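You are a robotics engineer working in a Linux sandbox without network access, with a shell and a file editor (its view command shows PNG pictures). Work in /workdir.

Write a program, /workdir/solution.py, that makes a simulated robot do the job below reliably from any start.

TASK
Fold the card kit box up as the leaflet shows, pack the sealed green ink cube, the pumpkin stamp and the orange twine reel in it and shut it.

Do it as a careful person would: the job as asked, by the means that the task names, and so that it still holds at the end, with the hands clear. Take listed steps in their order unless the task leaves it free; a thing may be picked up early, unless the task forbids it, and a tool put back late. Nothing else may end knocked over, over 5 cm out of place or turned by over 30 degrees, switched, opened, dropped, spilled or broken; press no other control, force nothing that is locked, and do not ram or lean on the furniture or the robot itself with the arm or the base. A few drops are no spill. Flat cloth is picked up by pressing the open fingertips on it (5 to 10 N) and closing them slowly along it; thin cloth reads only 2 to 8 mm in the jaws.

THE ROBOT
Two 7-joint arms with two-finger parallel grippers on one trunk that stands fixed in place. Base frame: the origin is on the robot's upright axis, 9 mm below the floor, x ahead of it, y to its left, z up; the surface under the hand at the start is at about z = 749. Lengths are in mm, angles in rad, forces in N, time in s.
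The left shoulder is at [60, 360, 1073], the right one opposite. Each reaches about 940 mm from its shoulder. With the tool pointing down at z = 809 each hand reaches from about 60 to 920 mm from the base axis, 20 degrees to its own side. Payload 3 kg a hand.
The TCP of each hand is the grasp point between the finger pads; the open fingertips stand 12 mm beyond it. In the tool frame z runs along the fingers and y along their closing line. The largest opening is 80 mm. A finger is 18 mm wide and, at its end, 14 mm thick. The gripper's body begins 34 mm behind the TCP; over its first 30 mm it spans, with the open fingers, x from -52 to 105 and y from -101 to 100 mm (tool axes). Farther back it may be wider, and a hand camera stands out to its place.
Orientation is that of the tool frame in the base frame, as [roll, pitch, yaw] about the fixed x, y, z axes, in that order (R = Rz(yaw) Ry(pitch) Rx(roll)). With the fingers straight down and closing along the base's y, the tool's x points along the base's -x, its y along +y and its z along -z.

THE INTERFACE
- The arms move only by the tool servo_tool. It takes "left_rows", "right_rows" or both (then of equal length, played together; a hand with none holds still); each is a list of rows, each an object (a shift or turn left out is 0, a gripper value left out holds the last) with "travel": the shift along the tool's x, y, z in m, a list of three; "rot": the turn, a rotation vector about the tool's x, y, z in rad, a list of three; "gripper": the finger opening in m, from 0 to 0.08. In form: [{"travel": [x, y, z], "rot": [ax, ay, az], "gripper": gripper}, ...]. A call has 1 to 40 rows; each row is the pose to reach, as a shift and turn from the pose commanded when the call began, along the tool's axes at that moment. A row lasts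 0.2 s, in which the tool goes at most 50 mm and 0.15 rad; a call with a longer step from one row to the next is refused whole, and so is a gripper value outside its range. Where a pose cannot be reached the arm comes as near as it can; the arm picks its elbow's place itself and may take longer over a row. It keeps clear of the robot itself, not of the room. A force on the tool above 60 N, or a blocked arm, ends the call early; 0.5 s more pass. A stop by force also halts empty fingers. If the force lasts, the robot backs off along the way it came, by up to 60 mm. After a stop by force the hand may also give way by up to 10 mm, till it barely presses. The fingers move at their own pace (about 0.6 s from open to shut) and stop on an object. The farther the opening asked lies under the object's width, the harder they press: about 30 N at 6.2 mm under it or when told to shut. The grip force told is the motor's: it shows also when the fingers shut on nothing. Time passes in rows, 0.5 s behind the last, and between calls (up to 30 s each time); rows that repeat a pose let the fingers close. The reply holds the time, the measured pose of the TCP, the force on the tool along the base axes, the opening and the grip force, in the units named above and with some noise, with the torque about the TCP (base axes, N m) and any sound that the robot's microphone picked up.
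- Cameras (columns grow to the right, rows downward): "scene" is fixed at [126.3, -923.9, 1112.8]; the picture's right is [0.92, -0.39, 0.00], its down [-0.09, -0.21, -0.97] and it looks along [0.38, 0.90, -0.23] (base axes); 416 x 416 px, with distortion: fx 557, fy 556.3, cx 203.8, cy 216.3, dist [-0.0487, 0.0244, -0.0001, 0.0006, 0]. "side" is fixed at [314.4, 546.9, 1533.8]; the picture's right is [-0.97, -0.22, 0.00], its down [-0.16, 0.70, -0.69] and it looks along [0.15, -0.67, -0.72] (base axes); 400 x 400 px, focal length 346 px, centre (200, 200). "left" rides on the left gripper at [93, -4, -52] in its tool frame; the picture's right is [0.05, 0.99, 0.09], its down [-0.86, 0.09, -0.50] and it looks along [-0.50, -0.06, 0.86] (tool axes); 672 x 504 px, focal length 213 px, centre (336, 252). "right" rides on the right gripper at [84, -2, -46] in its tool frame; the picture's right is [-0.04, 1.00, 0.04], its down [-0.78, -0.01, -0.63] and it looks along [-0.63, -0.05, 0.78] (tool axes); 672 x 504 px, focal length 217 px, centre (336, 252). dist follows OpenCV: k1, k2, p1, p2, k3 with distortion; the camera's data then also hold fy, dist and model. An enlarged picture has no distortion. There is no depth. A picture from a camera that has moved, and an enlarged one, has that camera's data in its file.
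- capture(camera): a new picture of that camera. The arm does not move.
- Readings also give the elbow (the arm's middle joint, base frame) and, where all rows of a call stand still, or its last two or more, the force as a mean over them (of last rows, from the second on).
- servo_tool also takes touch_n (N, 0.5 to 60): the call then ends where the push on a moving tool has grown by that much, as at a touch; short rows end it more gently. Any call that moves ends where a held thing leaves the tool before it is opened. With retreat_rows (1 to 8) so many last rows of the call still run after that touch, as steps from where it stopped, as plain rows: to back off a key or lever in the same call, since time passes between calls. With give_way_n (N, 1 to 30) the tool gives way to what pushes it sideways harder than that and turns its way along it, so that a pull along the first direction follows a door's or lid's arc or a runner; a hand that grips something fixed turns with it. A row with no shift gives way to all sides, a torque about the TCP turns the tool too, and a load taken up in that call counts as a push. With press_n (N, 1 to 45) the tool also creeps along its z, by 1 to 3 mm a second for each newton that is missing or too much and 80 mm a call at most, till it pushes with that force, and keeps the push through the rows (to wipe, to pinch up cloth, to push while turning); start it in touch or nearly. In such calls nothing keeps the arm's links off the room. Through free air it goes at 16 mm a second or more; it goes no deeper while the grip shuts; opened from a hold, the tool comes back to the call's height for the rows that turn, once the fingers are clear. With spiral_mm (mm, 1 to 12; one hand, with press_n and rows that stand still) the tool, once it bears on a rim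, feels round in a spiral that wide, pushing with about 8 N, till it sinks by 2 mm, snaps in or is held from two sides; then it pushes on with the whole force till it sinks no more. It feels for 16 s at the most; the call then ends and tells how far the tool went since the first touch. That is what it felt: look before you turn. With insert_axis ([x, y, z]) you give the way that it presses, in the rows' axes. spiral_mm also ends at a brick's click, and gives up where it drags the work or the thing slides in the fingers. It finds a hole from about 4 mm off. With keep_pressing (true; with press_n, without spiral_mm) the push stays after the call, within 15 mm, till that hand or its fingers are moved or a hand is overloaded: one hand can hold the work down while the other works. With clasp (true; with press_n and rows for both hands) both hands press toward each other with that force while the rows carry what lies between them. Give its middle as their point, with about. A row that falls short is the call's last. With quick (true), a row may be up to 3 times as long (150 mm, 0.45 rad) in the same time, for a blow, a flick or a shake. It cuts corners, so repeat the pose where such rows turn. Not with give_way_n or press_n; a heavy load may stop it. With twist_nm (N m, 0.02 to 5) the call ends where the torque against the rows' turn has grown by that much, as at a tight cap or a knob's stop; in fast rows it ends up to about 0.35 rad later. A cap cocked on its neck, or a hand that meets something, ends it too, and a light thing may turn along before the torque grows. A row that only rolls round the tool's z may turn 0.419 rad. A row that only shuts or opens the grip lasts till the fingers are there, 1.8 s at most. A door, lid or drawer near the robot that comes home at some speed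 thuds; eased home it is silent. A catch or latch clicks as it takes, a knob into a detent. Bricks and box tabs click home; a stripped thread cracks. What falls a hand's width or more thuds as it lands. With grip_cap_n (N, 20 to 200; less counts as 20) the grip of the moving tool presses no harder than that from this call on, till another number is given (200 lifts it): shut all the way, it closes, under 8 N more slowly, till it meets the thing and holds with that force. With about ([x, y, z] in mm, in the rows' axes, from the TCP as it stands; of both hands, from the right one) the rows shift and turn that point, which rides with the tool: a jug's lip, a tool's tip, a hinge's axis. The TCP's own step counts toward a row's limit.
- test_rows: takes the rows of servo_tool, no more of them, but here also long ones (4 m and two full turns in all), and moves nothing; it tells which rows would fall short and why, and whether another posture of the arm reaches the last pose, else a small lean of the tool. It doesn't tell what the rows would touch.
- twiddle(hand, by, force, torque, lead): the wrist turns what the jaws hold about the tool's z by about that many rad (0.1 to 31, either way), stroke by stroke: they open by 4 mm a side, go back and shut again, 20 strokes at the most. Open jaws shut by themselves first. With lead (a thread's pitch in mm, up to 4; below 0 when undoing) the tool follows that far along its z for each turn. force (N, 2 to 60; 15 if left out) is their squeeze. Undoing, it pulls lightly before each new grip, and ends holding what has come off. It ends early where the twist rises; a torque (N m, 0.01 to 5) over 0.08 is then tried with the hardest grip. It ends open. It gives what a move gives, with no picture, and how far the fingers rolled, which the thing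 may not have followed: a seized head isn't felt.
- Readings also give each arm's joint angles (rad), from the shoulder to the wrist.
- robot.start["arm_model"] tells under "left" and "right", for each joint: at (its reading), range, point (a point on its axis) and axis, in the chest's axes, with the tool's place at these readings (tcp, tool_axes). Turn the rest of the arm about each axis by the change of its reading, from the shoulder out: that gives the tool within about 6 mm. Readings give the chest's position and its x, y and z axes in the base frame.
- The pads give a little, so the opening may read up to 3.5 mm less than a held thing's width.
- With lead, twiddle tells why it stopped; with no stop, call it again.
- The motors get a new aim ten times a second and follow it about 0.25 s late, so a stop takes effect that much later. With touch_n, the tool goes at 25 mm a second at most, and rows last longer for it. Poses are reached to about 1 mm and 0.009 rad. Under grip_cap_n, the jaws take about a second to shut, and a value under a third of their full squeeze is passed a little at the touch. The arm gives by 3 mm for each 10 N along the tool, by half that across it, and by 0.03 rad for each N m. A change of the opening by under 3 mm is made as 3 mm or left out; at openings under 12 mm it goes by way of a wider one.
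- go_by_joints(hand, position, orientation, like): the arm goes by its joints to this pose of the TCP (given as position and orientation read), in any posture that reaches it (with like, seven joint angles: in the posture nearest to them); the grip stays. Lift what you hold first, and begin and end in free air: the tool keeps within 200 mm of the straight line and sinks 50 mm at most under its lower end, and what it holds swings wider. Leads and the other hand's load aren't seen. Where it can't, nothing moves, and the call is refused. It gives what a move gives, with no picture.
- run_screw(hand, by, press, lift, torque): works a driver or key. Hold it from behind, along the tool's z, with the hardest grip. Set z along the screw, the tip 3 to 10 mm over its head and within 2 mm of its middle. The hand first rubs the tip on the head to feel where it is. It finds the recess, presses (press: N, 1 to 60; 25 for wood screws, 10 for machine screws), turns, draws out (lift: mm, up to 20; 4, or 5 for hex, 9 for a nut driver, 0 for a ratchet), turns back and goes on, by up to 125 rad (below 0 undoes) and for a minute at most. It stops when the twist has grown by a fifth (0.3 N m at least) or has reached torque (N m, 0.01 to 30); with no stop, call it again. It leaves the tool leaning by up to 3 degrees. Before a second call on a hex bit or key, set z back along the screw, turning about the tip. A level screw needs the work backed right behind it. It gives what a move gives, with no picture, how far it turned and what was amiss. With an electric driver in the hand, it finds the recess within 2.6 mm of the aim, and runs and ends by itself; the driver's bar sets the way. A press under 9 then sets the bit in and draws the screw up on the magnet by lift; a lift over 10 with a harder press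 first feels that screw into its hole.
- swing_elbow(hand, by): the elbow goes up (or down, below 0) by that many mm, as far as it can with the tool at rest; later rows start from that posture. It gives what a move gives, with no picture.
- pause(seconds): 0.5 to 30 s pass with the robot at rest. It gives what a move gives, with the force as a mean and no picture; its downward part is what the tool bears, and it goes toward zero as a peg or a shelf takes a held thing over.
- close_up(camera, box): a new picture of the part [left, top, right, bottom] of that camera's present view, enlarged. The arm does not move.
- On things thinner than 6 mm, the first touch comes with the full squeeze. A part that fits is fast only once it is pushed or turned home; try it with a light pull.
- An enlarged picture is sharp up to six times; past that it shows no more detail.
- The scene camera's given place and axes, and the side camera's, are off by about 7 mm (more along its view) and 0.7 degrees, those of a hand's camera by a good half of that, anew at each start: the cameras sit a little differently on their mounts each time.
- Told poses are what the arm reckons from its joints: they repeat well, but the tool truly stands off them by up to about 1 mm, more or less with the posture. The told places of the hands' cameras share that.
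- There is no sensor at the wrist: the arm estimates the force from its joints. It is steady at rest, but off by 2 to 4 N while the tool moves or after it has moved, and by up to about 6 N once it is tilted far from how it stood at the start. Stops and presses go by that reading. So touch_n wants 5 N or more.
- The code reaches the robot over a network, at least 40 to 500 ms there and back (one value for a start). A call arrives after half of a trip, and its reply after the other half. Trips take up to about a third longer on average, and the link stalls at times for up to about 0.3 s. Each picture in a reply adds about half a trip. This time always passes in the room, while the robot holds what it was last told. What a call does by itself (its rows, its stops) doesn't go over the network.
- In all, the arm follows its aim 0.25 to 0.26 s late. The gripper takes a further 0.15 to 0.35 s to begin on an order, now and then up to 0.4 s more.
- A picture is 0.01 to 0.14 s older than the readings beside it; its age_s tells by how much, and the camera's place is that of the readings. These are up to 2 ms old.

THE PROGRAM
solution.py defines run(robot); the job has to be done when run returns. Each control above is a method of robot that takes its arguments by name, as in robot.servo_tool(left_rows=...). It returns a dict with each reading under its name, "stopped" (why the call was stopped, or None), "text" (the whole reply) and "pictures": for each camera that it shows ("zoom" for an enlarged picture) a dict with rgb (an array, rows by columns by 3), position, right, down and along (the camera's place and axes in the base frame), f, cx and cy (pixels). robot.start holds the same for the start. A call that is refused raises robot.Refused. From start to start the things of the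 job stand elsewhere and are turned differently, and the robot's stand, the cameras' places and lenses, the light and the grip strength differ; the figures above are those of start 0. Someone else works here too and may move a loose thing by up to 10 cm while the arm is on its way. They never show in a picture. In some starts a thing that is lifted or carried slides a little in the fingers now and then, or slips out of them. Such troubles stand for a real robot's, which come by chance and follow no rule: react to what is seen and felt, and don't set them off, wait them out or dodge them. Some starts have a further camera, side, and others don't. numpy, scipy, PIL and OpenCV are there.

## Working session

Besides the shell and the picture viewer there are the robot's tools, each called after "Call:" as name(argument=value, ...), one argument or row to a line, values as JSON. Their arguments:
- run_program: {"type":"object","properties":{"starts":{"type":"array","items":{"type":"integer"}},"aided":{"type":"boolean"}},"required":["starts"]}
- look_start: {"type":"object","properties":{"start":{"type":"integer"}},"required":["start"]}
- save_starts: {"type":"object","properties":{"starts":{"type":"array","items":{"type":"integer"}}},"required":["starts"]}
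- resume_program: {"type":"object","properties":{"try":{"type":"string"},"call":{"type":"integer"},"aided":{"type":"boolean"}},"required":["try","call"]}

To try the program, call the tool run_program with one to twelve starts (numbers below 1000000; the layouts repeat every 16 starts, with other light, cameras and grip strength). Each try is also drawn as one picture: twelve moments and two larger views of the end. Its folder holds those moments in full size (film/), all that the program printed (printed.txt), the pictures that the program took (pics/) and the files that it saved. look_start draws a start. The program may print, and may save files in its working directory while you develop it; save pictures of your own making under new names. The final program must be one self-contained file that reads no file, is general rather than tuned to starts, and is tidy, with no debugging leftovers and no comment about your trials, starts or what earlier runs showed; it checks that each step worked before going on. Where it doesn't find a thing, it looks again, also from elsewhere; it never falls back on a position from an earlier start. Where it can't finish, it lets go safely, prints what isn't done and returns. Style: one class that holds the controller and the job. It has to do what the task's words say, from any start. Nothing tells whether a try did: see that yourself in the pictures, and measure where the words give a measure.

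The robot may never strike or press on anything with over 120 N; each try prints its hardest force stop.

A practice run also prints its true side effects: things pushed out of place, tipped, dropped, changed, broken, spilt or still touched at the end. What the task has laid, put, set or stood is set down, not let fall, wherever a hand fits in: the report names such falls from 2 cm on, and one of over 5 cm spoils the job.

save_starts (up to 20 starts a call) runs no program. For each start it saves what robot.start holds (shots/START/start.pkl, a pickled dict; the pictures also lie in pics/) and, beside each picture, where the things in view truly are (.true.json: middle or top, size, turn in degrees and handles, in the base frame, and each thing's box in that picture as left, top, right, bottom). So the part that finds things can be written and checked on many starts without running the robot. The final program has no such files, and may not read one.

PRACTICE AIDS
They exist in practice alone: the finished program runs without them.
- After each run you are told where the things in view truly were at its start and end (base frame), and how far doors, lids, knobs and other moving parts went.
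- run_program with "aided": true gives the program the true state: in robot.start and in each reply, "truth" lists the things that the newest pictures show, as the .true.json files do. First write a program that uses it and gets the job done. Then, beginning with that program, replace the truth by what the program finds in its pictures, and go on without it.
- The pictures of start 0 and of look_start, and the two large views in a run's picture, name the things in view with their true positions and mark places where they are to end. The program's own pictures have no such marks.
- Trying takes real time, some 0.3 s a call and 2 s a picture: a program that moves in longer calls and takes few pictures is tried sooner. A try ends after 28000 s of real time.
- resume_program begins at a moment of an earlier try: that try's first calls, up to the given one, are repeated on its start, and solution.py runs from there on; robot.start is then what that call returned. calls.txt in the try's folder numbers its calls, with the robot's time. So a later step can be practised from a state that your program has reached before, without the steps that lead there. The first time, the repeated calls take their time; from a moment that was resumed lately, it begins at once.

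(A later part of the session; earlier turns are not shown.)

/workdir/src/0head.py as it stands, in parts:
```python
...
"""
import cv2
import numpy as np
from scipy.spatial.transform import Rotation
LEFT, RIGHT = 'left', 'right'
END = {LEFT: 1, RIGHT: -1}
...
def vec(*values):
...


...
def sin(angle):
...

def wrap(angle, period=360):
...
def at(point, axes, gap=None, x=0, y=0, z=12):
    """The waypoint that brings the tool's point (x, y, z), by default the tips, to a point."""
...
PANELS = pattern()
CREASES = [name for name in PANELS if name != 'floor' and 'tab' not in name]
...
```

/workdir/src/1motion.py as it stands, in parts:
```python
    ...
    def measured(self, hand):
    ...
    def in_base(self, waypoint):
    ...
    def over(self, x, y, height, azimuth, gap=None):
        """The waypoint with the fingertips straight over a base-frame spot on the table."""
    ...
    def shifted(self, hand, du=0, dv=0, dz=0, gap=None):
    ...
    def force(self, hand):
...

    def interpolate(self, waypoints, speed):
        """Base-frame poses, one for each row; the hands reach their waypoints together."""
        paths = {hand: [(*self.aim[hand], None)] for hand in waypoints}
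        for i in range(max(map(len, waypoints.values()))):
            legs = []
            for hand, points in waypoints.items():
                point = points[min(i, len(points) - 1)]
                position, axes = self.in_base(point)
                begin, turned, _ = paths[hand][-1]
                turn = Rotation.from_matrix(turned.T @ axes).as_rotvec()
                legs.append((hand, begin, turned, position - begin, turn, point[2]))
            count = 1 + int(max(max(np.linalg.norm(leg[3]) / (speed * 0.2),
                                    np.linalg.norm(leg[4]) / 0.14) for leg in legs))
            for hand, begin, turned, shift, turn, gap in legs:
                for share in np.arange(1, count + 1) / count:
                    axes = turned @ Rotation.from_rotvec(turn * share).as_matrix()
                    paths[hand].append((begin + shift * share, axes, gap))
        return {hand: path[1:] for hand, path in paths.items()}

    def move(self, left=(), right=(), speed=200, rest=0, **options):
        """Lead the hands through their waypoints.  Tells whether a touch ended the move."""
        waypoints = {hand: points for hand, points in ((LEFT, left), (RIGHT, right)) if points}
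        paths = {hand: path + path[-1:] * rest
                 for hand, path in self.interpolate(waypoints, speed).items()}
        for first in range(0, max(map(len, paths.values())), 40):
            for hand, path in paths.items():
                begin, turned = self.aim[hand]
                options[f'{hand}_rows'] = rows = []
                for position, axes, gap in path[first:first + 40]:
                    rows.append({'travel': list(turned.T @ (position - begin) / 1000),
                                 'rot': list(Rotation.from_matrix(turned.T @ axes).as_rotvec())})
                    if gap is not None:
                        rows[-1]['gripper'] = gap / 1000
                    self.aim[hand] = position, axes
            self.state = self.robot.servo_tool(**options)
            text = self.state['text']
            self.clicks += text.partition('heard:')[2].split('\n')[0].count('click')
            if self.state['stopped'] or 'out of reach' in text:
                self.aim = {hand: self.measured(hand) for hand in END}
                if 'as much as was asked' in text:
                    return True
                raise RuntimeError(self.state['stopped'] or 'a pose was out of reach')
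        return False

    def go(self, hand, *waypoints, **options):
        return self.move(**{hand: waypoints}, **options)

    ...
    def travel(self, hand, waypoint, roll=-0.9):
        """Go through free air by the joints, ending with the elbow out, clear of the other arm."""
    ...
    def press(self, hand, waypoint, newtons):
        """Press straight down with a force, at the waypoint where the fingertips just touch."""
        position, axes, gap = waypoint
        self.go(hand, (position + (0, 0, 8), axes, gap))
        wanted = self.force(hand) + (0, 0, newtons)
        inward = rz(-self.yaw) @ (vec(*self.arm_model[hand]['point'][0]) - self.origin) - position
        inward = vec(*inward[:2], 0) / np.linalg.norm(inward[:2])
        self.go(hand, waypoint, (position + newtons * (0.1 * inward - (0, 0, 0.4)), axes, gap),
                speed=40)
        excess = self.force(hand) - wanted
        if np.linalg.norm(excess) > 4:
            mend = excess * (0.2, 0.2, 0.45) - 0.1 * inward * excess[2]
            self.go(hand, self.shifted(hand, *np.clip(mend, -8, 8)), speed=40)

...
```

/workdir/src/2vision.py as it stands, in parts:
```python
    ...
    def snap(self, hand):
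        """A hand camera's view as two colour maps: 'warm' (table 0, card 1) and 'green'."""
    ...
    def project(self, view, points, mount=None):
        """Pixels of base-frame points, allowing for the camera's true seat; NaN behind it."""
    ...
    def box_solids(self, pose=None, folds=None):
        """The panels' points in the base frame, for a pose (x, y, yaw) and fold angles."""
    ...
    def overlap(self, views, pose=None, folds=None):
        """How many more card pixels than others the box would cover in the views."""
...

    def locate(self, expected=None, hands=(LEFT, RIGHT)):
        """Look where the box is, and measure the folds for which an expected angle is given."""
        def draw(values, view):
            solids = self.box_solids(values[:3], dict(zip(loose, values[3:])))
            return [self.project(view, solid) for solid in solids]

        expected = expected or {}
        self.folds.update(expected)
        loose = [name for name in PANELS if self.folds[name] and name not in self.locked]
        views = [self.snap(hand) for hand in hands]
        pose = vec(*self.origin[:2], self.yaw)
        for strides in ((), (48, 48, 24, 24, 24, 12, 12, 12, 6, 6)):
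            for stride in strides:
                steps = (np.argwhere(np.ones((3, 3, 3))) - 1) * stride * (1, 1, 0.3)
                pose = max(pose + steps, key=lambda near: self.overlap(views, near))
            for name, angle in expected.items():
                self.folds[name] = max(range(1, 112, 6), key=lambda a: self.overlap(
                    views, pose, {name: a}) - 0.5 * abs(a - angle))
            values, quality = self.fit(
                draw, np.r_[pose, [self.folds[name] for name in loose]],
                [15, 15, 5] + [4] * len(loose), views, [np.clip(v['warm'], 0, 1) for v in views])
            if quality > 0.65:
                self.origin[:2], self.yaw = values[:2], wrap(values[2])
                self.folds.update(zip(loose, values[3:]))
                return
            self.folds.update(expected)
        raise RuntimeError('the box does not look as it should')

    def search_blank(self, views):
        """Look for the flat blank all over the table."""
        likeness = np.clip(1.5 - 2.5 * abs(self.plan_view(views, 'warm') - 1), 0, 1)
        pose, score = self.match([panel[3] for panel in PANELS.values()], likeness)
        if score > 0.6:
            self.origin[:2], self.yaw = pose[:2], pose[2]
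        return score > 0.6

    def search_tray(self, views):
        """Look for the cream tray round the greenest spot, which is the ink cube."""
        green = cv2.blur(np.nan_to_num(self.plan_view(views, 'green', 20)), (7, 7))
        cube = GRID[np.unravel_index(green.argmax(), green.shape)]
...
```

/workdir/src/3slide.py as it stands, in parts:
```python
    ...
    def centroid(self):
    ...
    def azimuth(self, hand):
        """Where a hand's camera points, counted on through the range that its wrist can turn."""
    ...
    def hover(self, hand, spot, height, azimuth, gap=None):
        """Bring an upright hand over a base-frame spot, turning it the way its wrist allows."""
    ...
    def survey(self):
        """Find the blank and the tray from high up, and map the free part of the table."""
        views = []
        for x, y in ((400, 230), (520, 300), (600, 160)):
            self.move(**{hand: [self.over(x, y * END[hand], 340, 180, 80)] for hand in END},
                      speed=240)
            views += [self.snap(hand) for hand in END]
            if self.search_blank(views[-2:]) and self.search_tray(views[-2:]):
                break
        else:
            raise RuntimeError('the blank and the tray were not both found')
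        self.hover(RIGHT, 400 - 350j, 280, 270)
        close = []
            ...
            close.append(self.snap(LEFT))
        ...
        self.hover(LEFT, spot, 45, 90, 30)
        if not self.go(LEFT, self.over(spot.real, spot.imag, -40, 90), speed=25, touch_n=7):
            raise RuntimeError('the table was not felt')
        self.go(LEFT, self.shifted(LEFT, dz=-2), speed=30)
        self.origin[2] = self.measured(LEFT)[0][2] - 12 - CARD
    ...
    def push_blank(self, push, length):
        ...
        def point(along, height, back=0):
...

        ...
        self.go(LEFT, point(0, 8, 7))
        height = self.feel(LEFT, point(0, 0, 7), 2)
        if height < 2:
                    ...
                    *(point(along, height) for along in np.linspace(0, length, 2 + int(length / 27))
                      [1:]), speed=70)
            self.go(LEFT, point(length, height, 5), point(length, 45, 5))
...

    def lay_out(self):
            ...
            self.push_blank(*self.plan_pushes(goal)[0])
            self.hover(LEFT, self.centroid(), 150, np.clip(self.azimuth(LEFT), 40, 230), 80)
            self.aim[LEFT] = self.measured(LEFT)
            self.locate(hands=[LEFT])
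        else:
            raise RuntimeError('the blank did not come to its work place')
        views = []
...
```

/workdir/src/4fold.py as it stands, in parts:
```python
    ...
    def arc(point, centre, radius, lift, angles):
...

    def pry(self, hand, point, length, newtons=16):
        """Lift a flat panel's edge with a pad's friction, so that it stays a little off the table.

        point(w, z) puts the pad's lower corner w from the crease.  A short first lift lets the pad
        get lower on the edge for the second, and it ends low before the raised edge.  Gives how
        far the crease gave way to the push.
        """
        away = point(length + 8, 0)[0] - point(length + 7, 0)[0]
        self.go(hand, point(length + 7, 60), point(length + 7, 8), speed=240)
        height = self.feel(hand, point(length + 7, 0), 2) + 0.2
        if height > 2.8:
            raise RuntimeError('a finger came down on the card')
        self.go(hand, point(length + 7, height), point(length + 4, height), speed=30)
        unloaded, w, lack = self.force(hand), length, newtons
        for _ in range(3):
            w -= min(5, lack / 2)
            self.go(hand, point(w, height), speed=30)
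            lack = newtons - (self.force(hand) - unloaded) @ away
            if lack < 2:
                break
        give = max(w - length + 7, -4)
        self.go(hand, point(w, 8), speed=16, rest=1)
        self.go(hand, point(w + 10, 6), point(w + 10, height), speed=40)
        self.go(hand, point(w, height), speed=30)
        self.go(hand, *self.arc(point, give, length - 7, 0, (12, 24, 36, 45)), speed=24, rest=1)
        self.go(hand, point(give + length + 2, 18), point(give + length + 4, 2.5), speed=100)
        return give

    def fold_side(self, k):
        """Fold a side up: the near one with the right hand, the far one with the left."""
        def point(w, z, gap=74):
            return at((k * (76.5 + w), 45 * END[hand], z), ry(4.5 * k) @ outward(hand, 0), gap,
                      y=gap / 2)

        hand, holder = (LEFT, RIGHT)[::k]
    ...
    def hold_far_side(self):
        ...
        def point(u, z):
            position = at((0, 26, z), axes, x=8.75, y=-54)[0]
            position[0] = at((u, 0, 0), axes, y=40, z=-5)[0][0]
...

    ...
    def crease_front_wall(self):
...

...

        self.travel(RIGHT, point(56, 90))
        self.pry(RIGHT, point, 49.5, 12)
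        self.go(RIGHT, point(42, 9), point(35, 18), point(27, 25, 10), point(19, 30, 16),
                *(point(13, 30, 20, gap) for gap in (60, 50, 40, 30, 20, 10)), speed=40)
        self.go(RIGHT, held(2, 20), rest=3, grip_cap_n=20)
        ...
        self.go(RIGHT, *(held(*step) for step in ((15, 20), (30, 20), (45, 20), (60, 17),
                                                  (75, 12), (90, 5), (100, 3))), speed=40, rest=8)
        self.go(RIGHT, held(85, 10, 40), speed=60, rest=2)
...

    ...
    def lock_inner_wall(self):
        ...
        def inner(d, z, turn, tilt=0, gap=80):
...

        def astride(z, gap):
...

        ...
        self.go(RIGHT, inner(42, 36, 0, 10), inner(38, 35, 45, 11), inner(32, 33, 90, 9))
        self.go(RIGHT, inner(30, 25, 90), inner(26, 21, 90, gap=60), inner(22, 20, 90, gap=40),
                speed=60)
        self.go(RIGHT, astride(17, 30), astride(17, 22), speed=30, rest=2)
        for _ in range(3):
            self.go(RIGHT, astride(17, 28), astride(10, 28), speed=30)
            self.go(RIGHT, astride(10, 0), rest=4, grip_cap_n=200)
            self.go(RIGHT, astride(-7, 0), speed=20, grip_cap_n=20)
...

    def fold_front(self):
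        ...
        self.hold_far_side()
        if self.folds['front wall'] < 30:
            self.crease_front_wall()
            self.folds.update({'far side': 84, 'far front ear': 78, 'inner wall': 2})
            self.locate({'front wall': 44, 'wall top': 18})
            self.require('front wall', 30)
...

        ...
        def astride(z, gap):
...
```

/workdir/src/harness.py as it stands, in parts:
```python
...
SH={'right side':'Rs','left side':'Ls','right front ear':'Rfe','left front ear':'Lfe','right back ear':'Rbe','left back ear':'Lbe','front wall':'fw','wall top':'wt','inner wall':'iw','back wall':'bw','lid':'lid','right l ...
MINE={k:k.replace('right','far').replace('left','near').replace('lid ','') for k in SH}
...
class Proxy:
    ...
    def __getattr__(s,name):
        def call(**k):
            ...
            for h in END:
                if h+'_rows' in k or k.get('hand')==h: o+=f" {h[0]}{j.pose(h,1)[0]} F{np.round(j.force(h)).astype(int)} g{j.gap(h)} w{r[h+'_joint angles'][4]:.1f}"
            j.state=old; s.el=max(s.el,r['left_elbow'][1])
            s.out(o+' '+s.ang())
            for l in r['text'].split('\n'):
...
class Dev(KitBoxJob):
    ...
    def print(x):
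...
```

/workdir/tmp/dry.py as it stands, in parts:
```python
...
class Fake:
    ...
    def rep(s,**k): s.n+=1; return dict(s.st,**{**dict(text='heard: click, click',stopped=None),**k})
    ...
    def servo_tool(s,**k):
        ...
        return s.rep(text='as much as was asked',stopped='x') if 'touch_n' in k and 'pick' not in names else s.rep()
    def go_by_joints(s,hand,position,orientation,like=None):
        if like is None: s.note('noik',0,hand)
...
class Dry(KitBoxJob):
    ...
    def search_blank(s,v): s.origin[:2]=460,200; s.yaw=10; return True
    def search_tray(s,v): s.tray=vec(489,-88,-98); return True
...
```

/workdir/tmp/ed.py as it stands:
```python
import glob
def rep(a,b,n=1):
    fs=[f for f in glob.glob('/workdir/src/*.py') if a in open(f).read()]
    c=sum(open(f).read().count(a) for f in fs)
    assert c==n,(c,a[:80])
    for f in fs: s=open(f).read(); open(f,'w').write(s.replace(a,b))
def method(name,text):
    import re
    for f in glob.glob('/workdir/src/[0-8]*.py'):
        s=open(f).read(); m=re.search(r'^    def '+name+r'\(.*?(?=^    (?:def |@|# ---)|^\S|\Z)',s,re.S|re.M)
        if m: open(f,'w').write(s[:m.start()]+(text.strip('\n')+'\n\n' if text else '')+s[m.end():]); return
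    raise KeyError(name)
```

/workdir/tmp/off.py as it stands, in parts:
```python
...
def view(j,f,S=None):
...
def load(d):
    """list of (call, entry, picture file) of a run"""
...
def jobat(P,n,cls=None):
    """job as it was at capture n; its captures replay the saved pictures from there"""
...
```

```bash
cd /workdir; cat > tmp/e.py <<'EOF'
from ed import *
rep("import cv2\n","import re\n\nimport cv2\n")
method('interpolate','''
    def interpolate(self, waypoints, speed):
        """Cut the ways into steps of one row each; the hands reach their waypoints together."""
        paths = {hand: [self.shifted(hand)] for hand in waypoints}
        for i in range(max(map(len, waypoints.values()))):
            legs = []
            for hand, points in waypoints.items():
                position, axes, gap = points[min(i, len(points) - 1)]
                begin, turned, _ = paths[hand][-1]
                turn = Rotation.from_matrix(turned.T @ axes).as_rotvec()
                legs.append((hand, begin, turned, position - begin, turn, gap))
            count = 1 + int(max(max(np.linalg.norm(leg[3]) / (speed * 0.2),
                                    np.linalg.norm(leg[4]) / 0.14) for leg in legs))
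            for hand, begin, turned, shift, turn, gap in legs:
                for share in np.arange(1, count + 1) / count:
                    axes = turned @ Rotation.from_rotvec(turn * share).as_matrix()
                    paths[hand].append((begin + shift * share, axes, gap))
        return {hand: path[1:] for hand, path in paths.items()}

    def play(self, paths, options):
        """Send one call's rows; gives why the hands did not get to their end, or None."""
        rows = {f'{hand}_rows': [] for hand in paths}
        for hand, path in paths.items():
            begin, turned = self.pose(hand)
            for position, axes, gap in path:
                rows[f'{hand}_rows'].append({
                    'travel': list(turned.T @ (position - begin) / 1000),
                    'rot': list(Rotation.from_matrix(turned.T @ axes).as_rotvec()),
                    **({} if gap is None else {'gripper': gap / 1000})})
        self.state = self.robot.servo_tool(**rows, **options)
        self.aim.update({hand: self.in_base(path[-1]) for hand, path in paths.items()})
        self.clicks += self.state['text'].partition('heard:')[2].split('\\n')[0].count('click')
        if 'out of reach' in self.state['text']:
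            return 'a pose was out of reach'
        return self.state['stopped']
''')
method('move','''
    def move(self, left=(), right=(), speed=200, rest=0, **options):
        """Lead the hands through their waypoints.  Tells whether a touch ended the move.

        Card that springs out of the fingers stops the robot too; then both hands carry on.
        """
        waypoints = {hand: points for hand, points in ((LEFT, left), (RIGHT, right)) if points}
        paths = {hand: path + path[-1:] * rest
                 for hand, path in self.interpolate(waypoints, speed).items()}
        while any(paths.values()):
            stop = self.play({hand: path[:40] for hand, path in paths.items()}, options)
            if not stop:
                paths = {hand: path[40:] for hand, path in paths.items()}
                continue
            holders = {hand: [self.shifted(hand)] for hand in END if hand not in paths}
            self.aim = {hand: self.measured(hand) for hand in END}
            if 'as much as was asked' in self.state['text']:
                return True
            if 'held thing left' not in stop:
                raise RuntimeError(stop)
            if holders:
                self.move(**holders, speed=20)
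            row = max(int(re.search(r'\\d+', stop + ' 1')[0]), 1)
            paths = self.interpolate({hand: path[row - 1:] or path[-1:]
                                      for hand, path in paths.items()}, speed)
        return False
''')
rep('''(0, 0, 0.4)), axes, gap),
                speed=40)''','''(0, 0, 0.4)), axes, gap),
                speed=20)''')
rep("*np.clip(mend, -8, 8)), speed=40)","*np.clip(mend, -8, 8)), speed=10)")
method('feel','''
    def feel(self, hand, waypoint):
        """Ease the fingers down a little past a waypoint; gives how far over it they rest."""
        self.go(hand, (waypoint[0] - (0, 0, 2), *waypoint[1:]), speed=8)
        return self.pose(hand, measured=True)[0][2] - waypoint[0][2]
''')
rep("self.feel(LEFT, point(0, 0, 7), 2)","self.feel(LEFT, point(0, 0, 7))")
rep('''                      [1:]), speed=70)''','''                      [1:]), speed=50)''')
rep("-40, 90), speed=25, touch_n=7)","-40, 90), speed=15, touch_n=7)")
rep("self.shifted(LEFT, dz=-2), speed=30)","self.shifted(LEFT, dz=-2), speed=8)")
rep('''            self.move(**{hand: [self.over(x, y * END[hand], 340, 180, 80)] for hand in END},
                      speed=240)
            views += [self.snap(hand) for hand in END]
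            if self.search_blank(views[-2:]) and self.search_tray(views[-2:]):
''','''            for hand in END:
                self.travel(hand, self.over(x, y * END[hand], 340, 180), roll=0)
            views = [self.snap(hand) for hand in END]
            if self.search_blank(views) and self.search_tray(views):
''')
rep('''        views = []
        for x, y in ((400''','''        for x, y in ((400''')
rep("views[-2:]","views",3)
rep('''            self.hover(LEFT, self.centroid(), 150, np.clip(self.azimuth(LEFT), 40, 230), 80)
            self.aim[LEFT] = self.measured(LEFT)
''','''            self.hover(LEFT, self.centroid(), 150, np.clip(self.azimuth(LEFT), 40, 230), 80)
            self.aim[LEFT] = self.measured(LEFT)
            if abs(self.state['left_joint angles'][4]) > 0.8:
                self.travel(LEFT, self.shifted(LEFT), roll=0)
''')
method('pry','''
    def pry(self, hand, point, length, newtons=16):
        """Lift a flat panel's edge with a pad's friction, so that it stays a little off the table.

        point(w, z) puts the pad's lower corner w from the crease.  A short first lift lets the pad
        get lower on the edge for the second, and it ends low before the raised edge.  Gives how
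        far the crease gave way to the push.
        """
        away = point(length + 8, 0)[0] - point(length + 7, 0)[0]
        self.go(hand, point(length + 7, 60), speed=240)
        for sink in (0.2, 1, 1.8):
            self.go(hand, point(length + 7, 8))
            height = self.feel(hand, point(length + 7, 0)) - sink
            if height > 2.6:
                raise RuntimeError('a finger came down on the card')
            self.go(hand, point(length + 7, height), point(length + 4, height), speed=15)
            unloaded, w, lack = self.force(hand), length, newtons
            while lack > 2 and w > length - 11:
                w -= min(5, lack / 2)
                self.go(hand, point(w, height), speed=15)
                lack = newtons - (self.force(hand) - unloaded) @ away
            self.go(hand, point(w, 8), speed=16, rest=1)
            self.go(hand, point(length + 3, 8), speed=40)
            if lack < 5:
                break
        else:
            raise RuntimeError('the edge of the card was not felt')
        give = max(w - length + 7, -4)
        self.go(hand, point(length + 3, height + 0.4), speed=10)
        self.go(hand, point(w, height + 0.4), speed=15)
        self.go(hand, *self.arc(point, give, length - 7, 0, (12, 24, 36, 45)), speed=24, rest=1)
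        self.go(hand, point(give + length + 2, 18), point(give + length + 4, 5), speed=60)
        return give
''')
rep('''        self.travel(RIGHT, point(56, 90))
        self.pry(RIGHT, point, 49.5, 12)
        self.go(RIGHT, point(42, 9), point(35, 18), point(27, 25, 10), point(19, 30, 16),
''','''        slopes = np.cumsum([self.folds[name] for name in ('front wall', 'wall top', 'inner wall')])
        rim = sin(slopes) @ (41, 7, 42)
        low = np.clip(rim - 22, 5, 30)
        self.travel(RIGHT, point(56, 90))
        if rim < 12:
            self.pry(RIGHT, point, 49.5, 12)
        self.go(RIGHT, point(53, low), speed=100)
        self.go(RIGHT, point(42, max(low, 9)), point(35, max(low, 18)),
                point(27, max(low, 25), 10), point(19, 30, 16),
''')
rep("(75, 12), (90, 5), (100, 3))), speed=40, rest=8)","(75, 12), (95, 6))), speed=40, rest=8)")
rep("position = at((0, 26, z), axes, x=8.75, y=-54)[0]","position = at((0, 30, z), axes, x=8.75, y=-54)[0]")
rep("if self.folds['front wall'] < 30:","if self.folds['front wall'] < 40:")
rep("self.locate({'front wall': 44, 'wall top': 18})","self.locate({'front wall': 45, 'wall top': 22}, hands=[RIGHT])")
rep("{'far side': 84, 'far front ear': 78, 'inner wall': 2}","{'far side': 84, 'far front ear': 80, 'near side': 56}")
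rep('''        self.go(RIGHT, inner(30, 25, 90), inner(26, 21, 90, gap=60), inner(22, 20, 90, gap=40),
                speed=60)
        self.go(RIGHT, astride(17, 30), astride(17, 22), speed=30, rest=2)
        for _ in range(3):
            self.go(RIGHT, astride(17, 28), astride(10, 28), speed=30)
''','''        narrowing = [(*inner(32, 27, 90, gap=gap)[:2], gap - step)
                     for gap in (80, 69, 58, 47) for step in (0, 11)]
        self.go(RIGHT, *narrowing, inner(30, 22, 90, gap=36), speed=60)
        for _ in range(3):
            self.go(RIGHT, self.shifted(RIGHT, gap=28), astride(17, 28), astride(10, 28), speed=30)
''')
method('locate','''
    def locate(self, expected=None, hands=(LEFT, RIGHT)):
        """Look where the box is, and measure the folds for which an expected angle is given."""
        def draw(values, view):
            solids = self.box_solids(values[:3], dict(zip(loose, values[3:])))
            return [self.project(view, solid) for solid in solids]

        def refine(pose, folds):
            values, quality = self.fit(draw, np.r_[pose, [folds[name] for name in loose]],
                                       [15, 15, 5] + [4] * len(loose), views,
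                                       [np.clip(view['warm'], 0, 1) for view in views])
            return values[:3], dict(zip(loose, values[3:])), quality

        expected = expected or {}
        self.folds.update(expected)
        loose = [name for name in PANELS
                 if name in expected or self.folds[name] and name not in self.locked]
        views = [self.snap(hand) for hand in hands]
        for strides in ((), (48, 48, 24, 24, 24, 12, 12, 12, 6, 6)):
            pose = vec(*self.origin[:2], self.yaw)
            for stride in strides:
                steps = (np.argwhere(np.ones((3, 3, 3))) - 1) * stride * (1, 1, 0.3)
                pose = max(pose + steps, key=lambda near: self.overlap(views, near))
            pose, folds, quality = refine(pose, self.folds)
            for _ in expected:
                others = [{**folds, name: a} for name in expected for a in range(0, 111, 10)]
                other = max(others, key=lambda option: self.overlap(views, pose, option))
                if self.overlap(views, pose, other) < self.overlap(views, pose, folds) + 30:
                    break
                rival = refine(pose, other)
                if rival[2] <= quality:
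                    break
                pose, folds, quality = rival
            if quality > 0.65:
                self.origin[:2], self.yaw = pose[:2], wrap(pose[2])
                self.folds.update(folds)
                return
        raise RuntimeError('the box does not look as it should')
''')
# harness: idle hand's force, tracking error
rep('''w{r[h+'_joint angles'][4]:.1f}"
''','''w{r[h+'_joint angles'][4]:.1f}"
                elif np.linalg.norm(j.force(h))>8: o+=f" H{np.linalg.norm(j.force(h)):.0f}"
''')
EOF
python3 tmp/e.py; sed -i "s/    def go_by_joints(s,hand,position,orientation,like=None):/&\n        json.dumps([position,orientation,like])/" tmp/dry.py; python3 tmp/dry.py
cat > tmp/t10.py <<'EOF'
"""replay every locate of runs; 'all' = measure every crease"""
from off import *
exec(open('/workdir/src/harness.py').read().split('class Done')[0])
class J(KitBoxJob):
    def fit(s,*a,**k): r=super().fit(*a,**k); s.q=max(s.q,r[1]); return r
def test(d,n,exp,hands=(LEFT,RIGHT)):
    P=load('runs/'+d); j=jobat(P,n,J); j.q=0; t0=time.time()
    if exp=='all': exp={k:v for k,v in j.folds.items() if k in CREASES and k not in j.locked}
    try: j.locate(exp,hands)
    except RuntimeError as e: print(e)
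    t=j.T['card kit box']; print(d[-2:],n,'q%.2f t%.1f'%(j.q,time.time()-t0),vec(*j.origin[:2],j.yaw)-(*t['centre'][:2],t['yaw']),' '.join(f"{a}={j.folds[MINE[k]]:.0f}/{j.T['card kit box '+k]['now']:.0f}" for k,a in SH.items() if abs(j.folds[MINE[k]]-j.T['card kit box '+k]['now'])>4))
if __name__=='__main__':
    test('072_start16',195,{'front wall':45,'wall top':22,'near side':56},[RIGHT]); test('072_start19',303,{'front wall':45,'wall top':22,'near side':56},[RIGHT])
    test('072_start16',201,'all'); test('072_start21',235,'all'); E={'back wall': 9, 'flap': 92, 'far wing': 44, 'near wing': 44}
    test('072_start19',407,E); test('072_start21',372,E); test('072_start19',110,{'far side':57})
EOF
python3 tmp/t10.py
```

```text
fold_side: the edge of the card was not felt
fold_side: the edge of the card was not felt
fold_side: the edge of the card was not felt
fold_side: the edge of the card was not felt
fold_side: the edge of the card was not felt
fold_side: the edge of the card was not felt
fold_side: the edge of the card was not felt
fold_side: the edge of the card was not felt
fold_side: the edge of the card was not felt
fold_side: the edge of the card was not felt
fold_front: the edge of the card was not felt
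fold_front: the edge of the card was not felt
fold_front: the edge of the card was not felt
fold_front: the edge of the card was not felt
fold_front: the edge of the card was not felt
crease_back_wall: the edge of the card was not felt
crease_back_wall: the edge of the card was not felt
crease_back_wall: the edge of the card was not felt
crease_back_wall: the edge of the card was not felt
crease_back_wall: the edge of the card was not felt
fold_lid_rims: the edge of the card was not felt
fold_lid_rims: the edge of the card was not felt
fold_lid_rims: the edge of the card was not felt
fold_lid_rims: the edge of the card was not felt
fold_lid_rims: the edge of the card was not felt
dry 525,130: 1546 s, 1038 calls; lay_out:767 noik 0 left; hold_far_side:894 hands 5 ; fold_lid_rims:1077 hands 0 ; let_go:1341 hands 5 ; raise_lid:1108 elbow -647 ; lower_lid:1270 arms -6 j6-j7
16 195 q1.00 t0.1 [ 0.7 -0.1 -0.9] 
19 303 q0.99 t0.2 [-0.2  1.   0.4] wt=31/41 iw=10/-1
16 201 q0.99 t0.8 [ 0.3  0.4 -0.1] Rfe=77/60 wt=19/24 iw=7/0
21 235 q0.98 t1.1 [-0.4  0.5 -0.5] wt=12/29 iw=13/1
19 407 q0.90 t0.5 [-0.2 -0.5 -0.2] fl=31/92
21 372 q0.83 t0.9 [ 0.1 -0.3 -0.4] bw=7/-0 lid=-10/-1 Rw=39/0 Lw=44/0 fl=71/41
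19 110 q1.00 t0.2 [-0.8  1.  -0.4] 
```

```bash
cd /workdir && ls && ls src tmp && wc -l src/* && cat mk
```

```text
__pycache__
dev
mk
pics
runs
shots
solution.py
src
start0
tmp
src:
0head.py
1motion.py
2vision.py
3slide.py
4fold.py
5pack.py
6shut.py
8main.py
harness.py

tmp:
a.png
arm.py
avg.npy
b.png
c
comp.py
dry.py
e.py
ed.py
hand.py
l
lay.py
ld.py
m0.png
m1.png
m2.png
m3.png
mont.py
off.py
p
post.py
rect.py
sum.py
t1.py
t10.py
t2.py
t3.py
t4.py
t5.py
t6.py
t7.py
t8.py
t9.py
top.py
  145 src/0head.py
  180 src/1motion.py
  287 src/2vision.py
  178 src/3slide.py
  327 src/4fold.py
  122 src/5pack.py
   90 src/6shut.py
   59 src/8main.py
   84 src/harness.py
 1472 total
#!/usr/bin/env python3
"""mk final | mk [last=N] [fails=N] [from=RUN_startS:STEP]"""
import sys,glob,json,subprocess
a=dict(x.partition('=')[::2] for x in sys.argv[1:])
s=''.join(open(f).read() for f in sorted(glob.glob('/workdir/src/[0-8]*.py')))
if 'final' not in a:
    res,first=None,0
    if 'from' in a:
        r,first=a['from'].split(':'); res=json.load(open(f'/workdir/runs/{r}/states.json'))['steps'][first]; print('resume',r,'call',res[0])
    s+=open('/workdir/src/harness.py').read()+f"FIRST,LAST,FAILS={first},{a.get('last',99)},{a.get('fails',1)}\nRESUME={res!r}\n"
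open('/workdir/solution.py','w').write(s); compile(s,'s','exec')
subprocess.run('python3 /workdir/tmp/dry.py 2>&1 | tail -14',shell=True)
```

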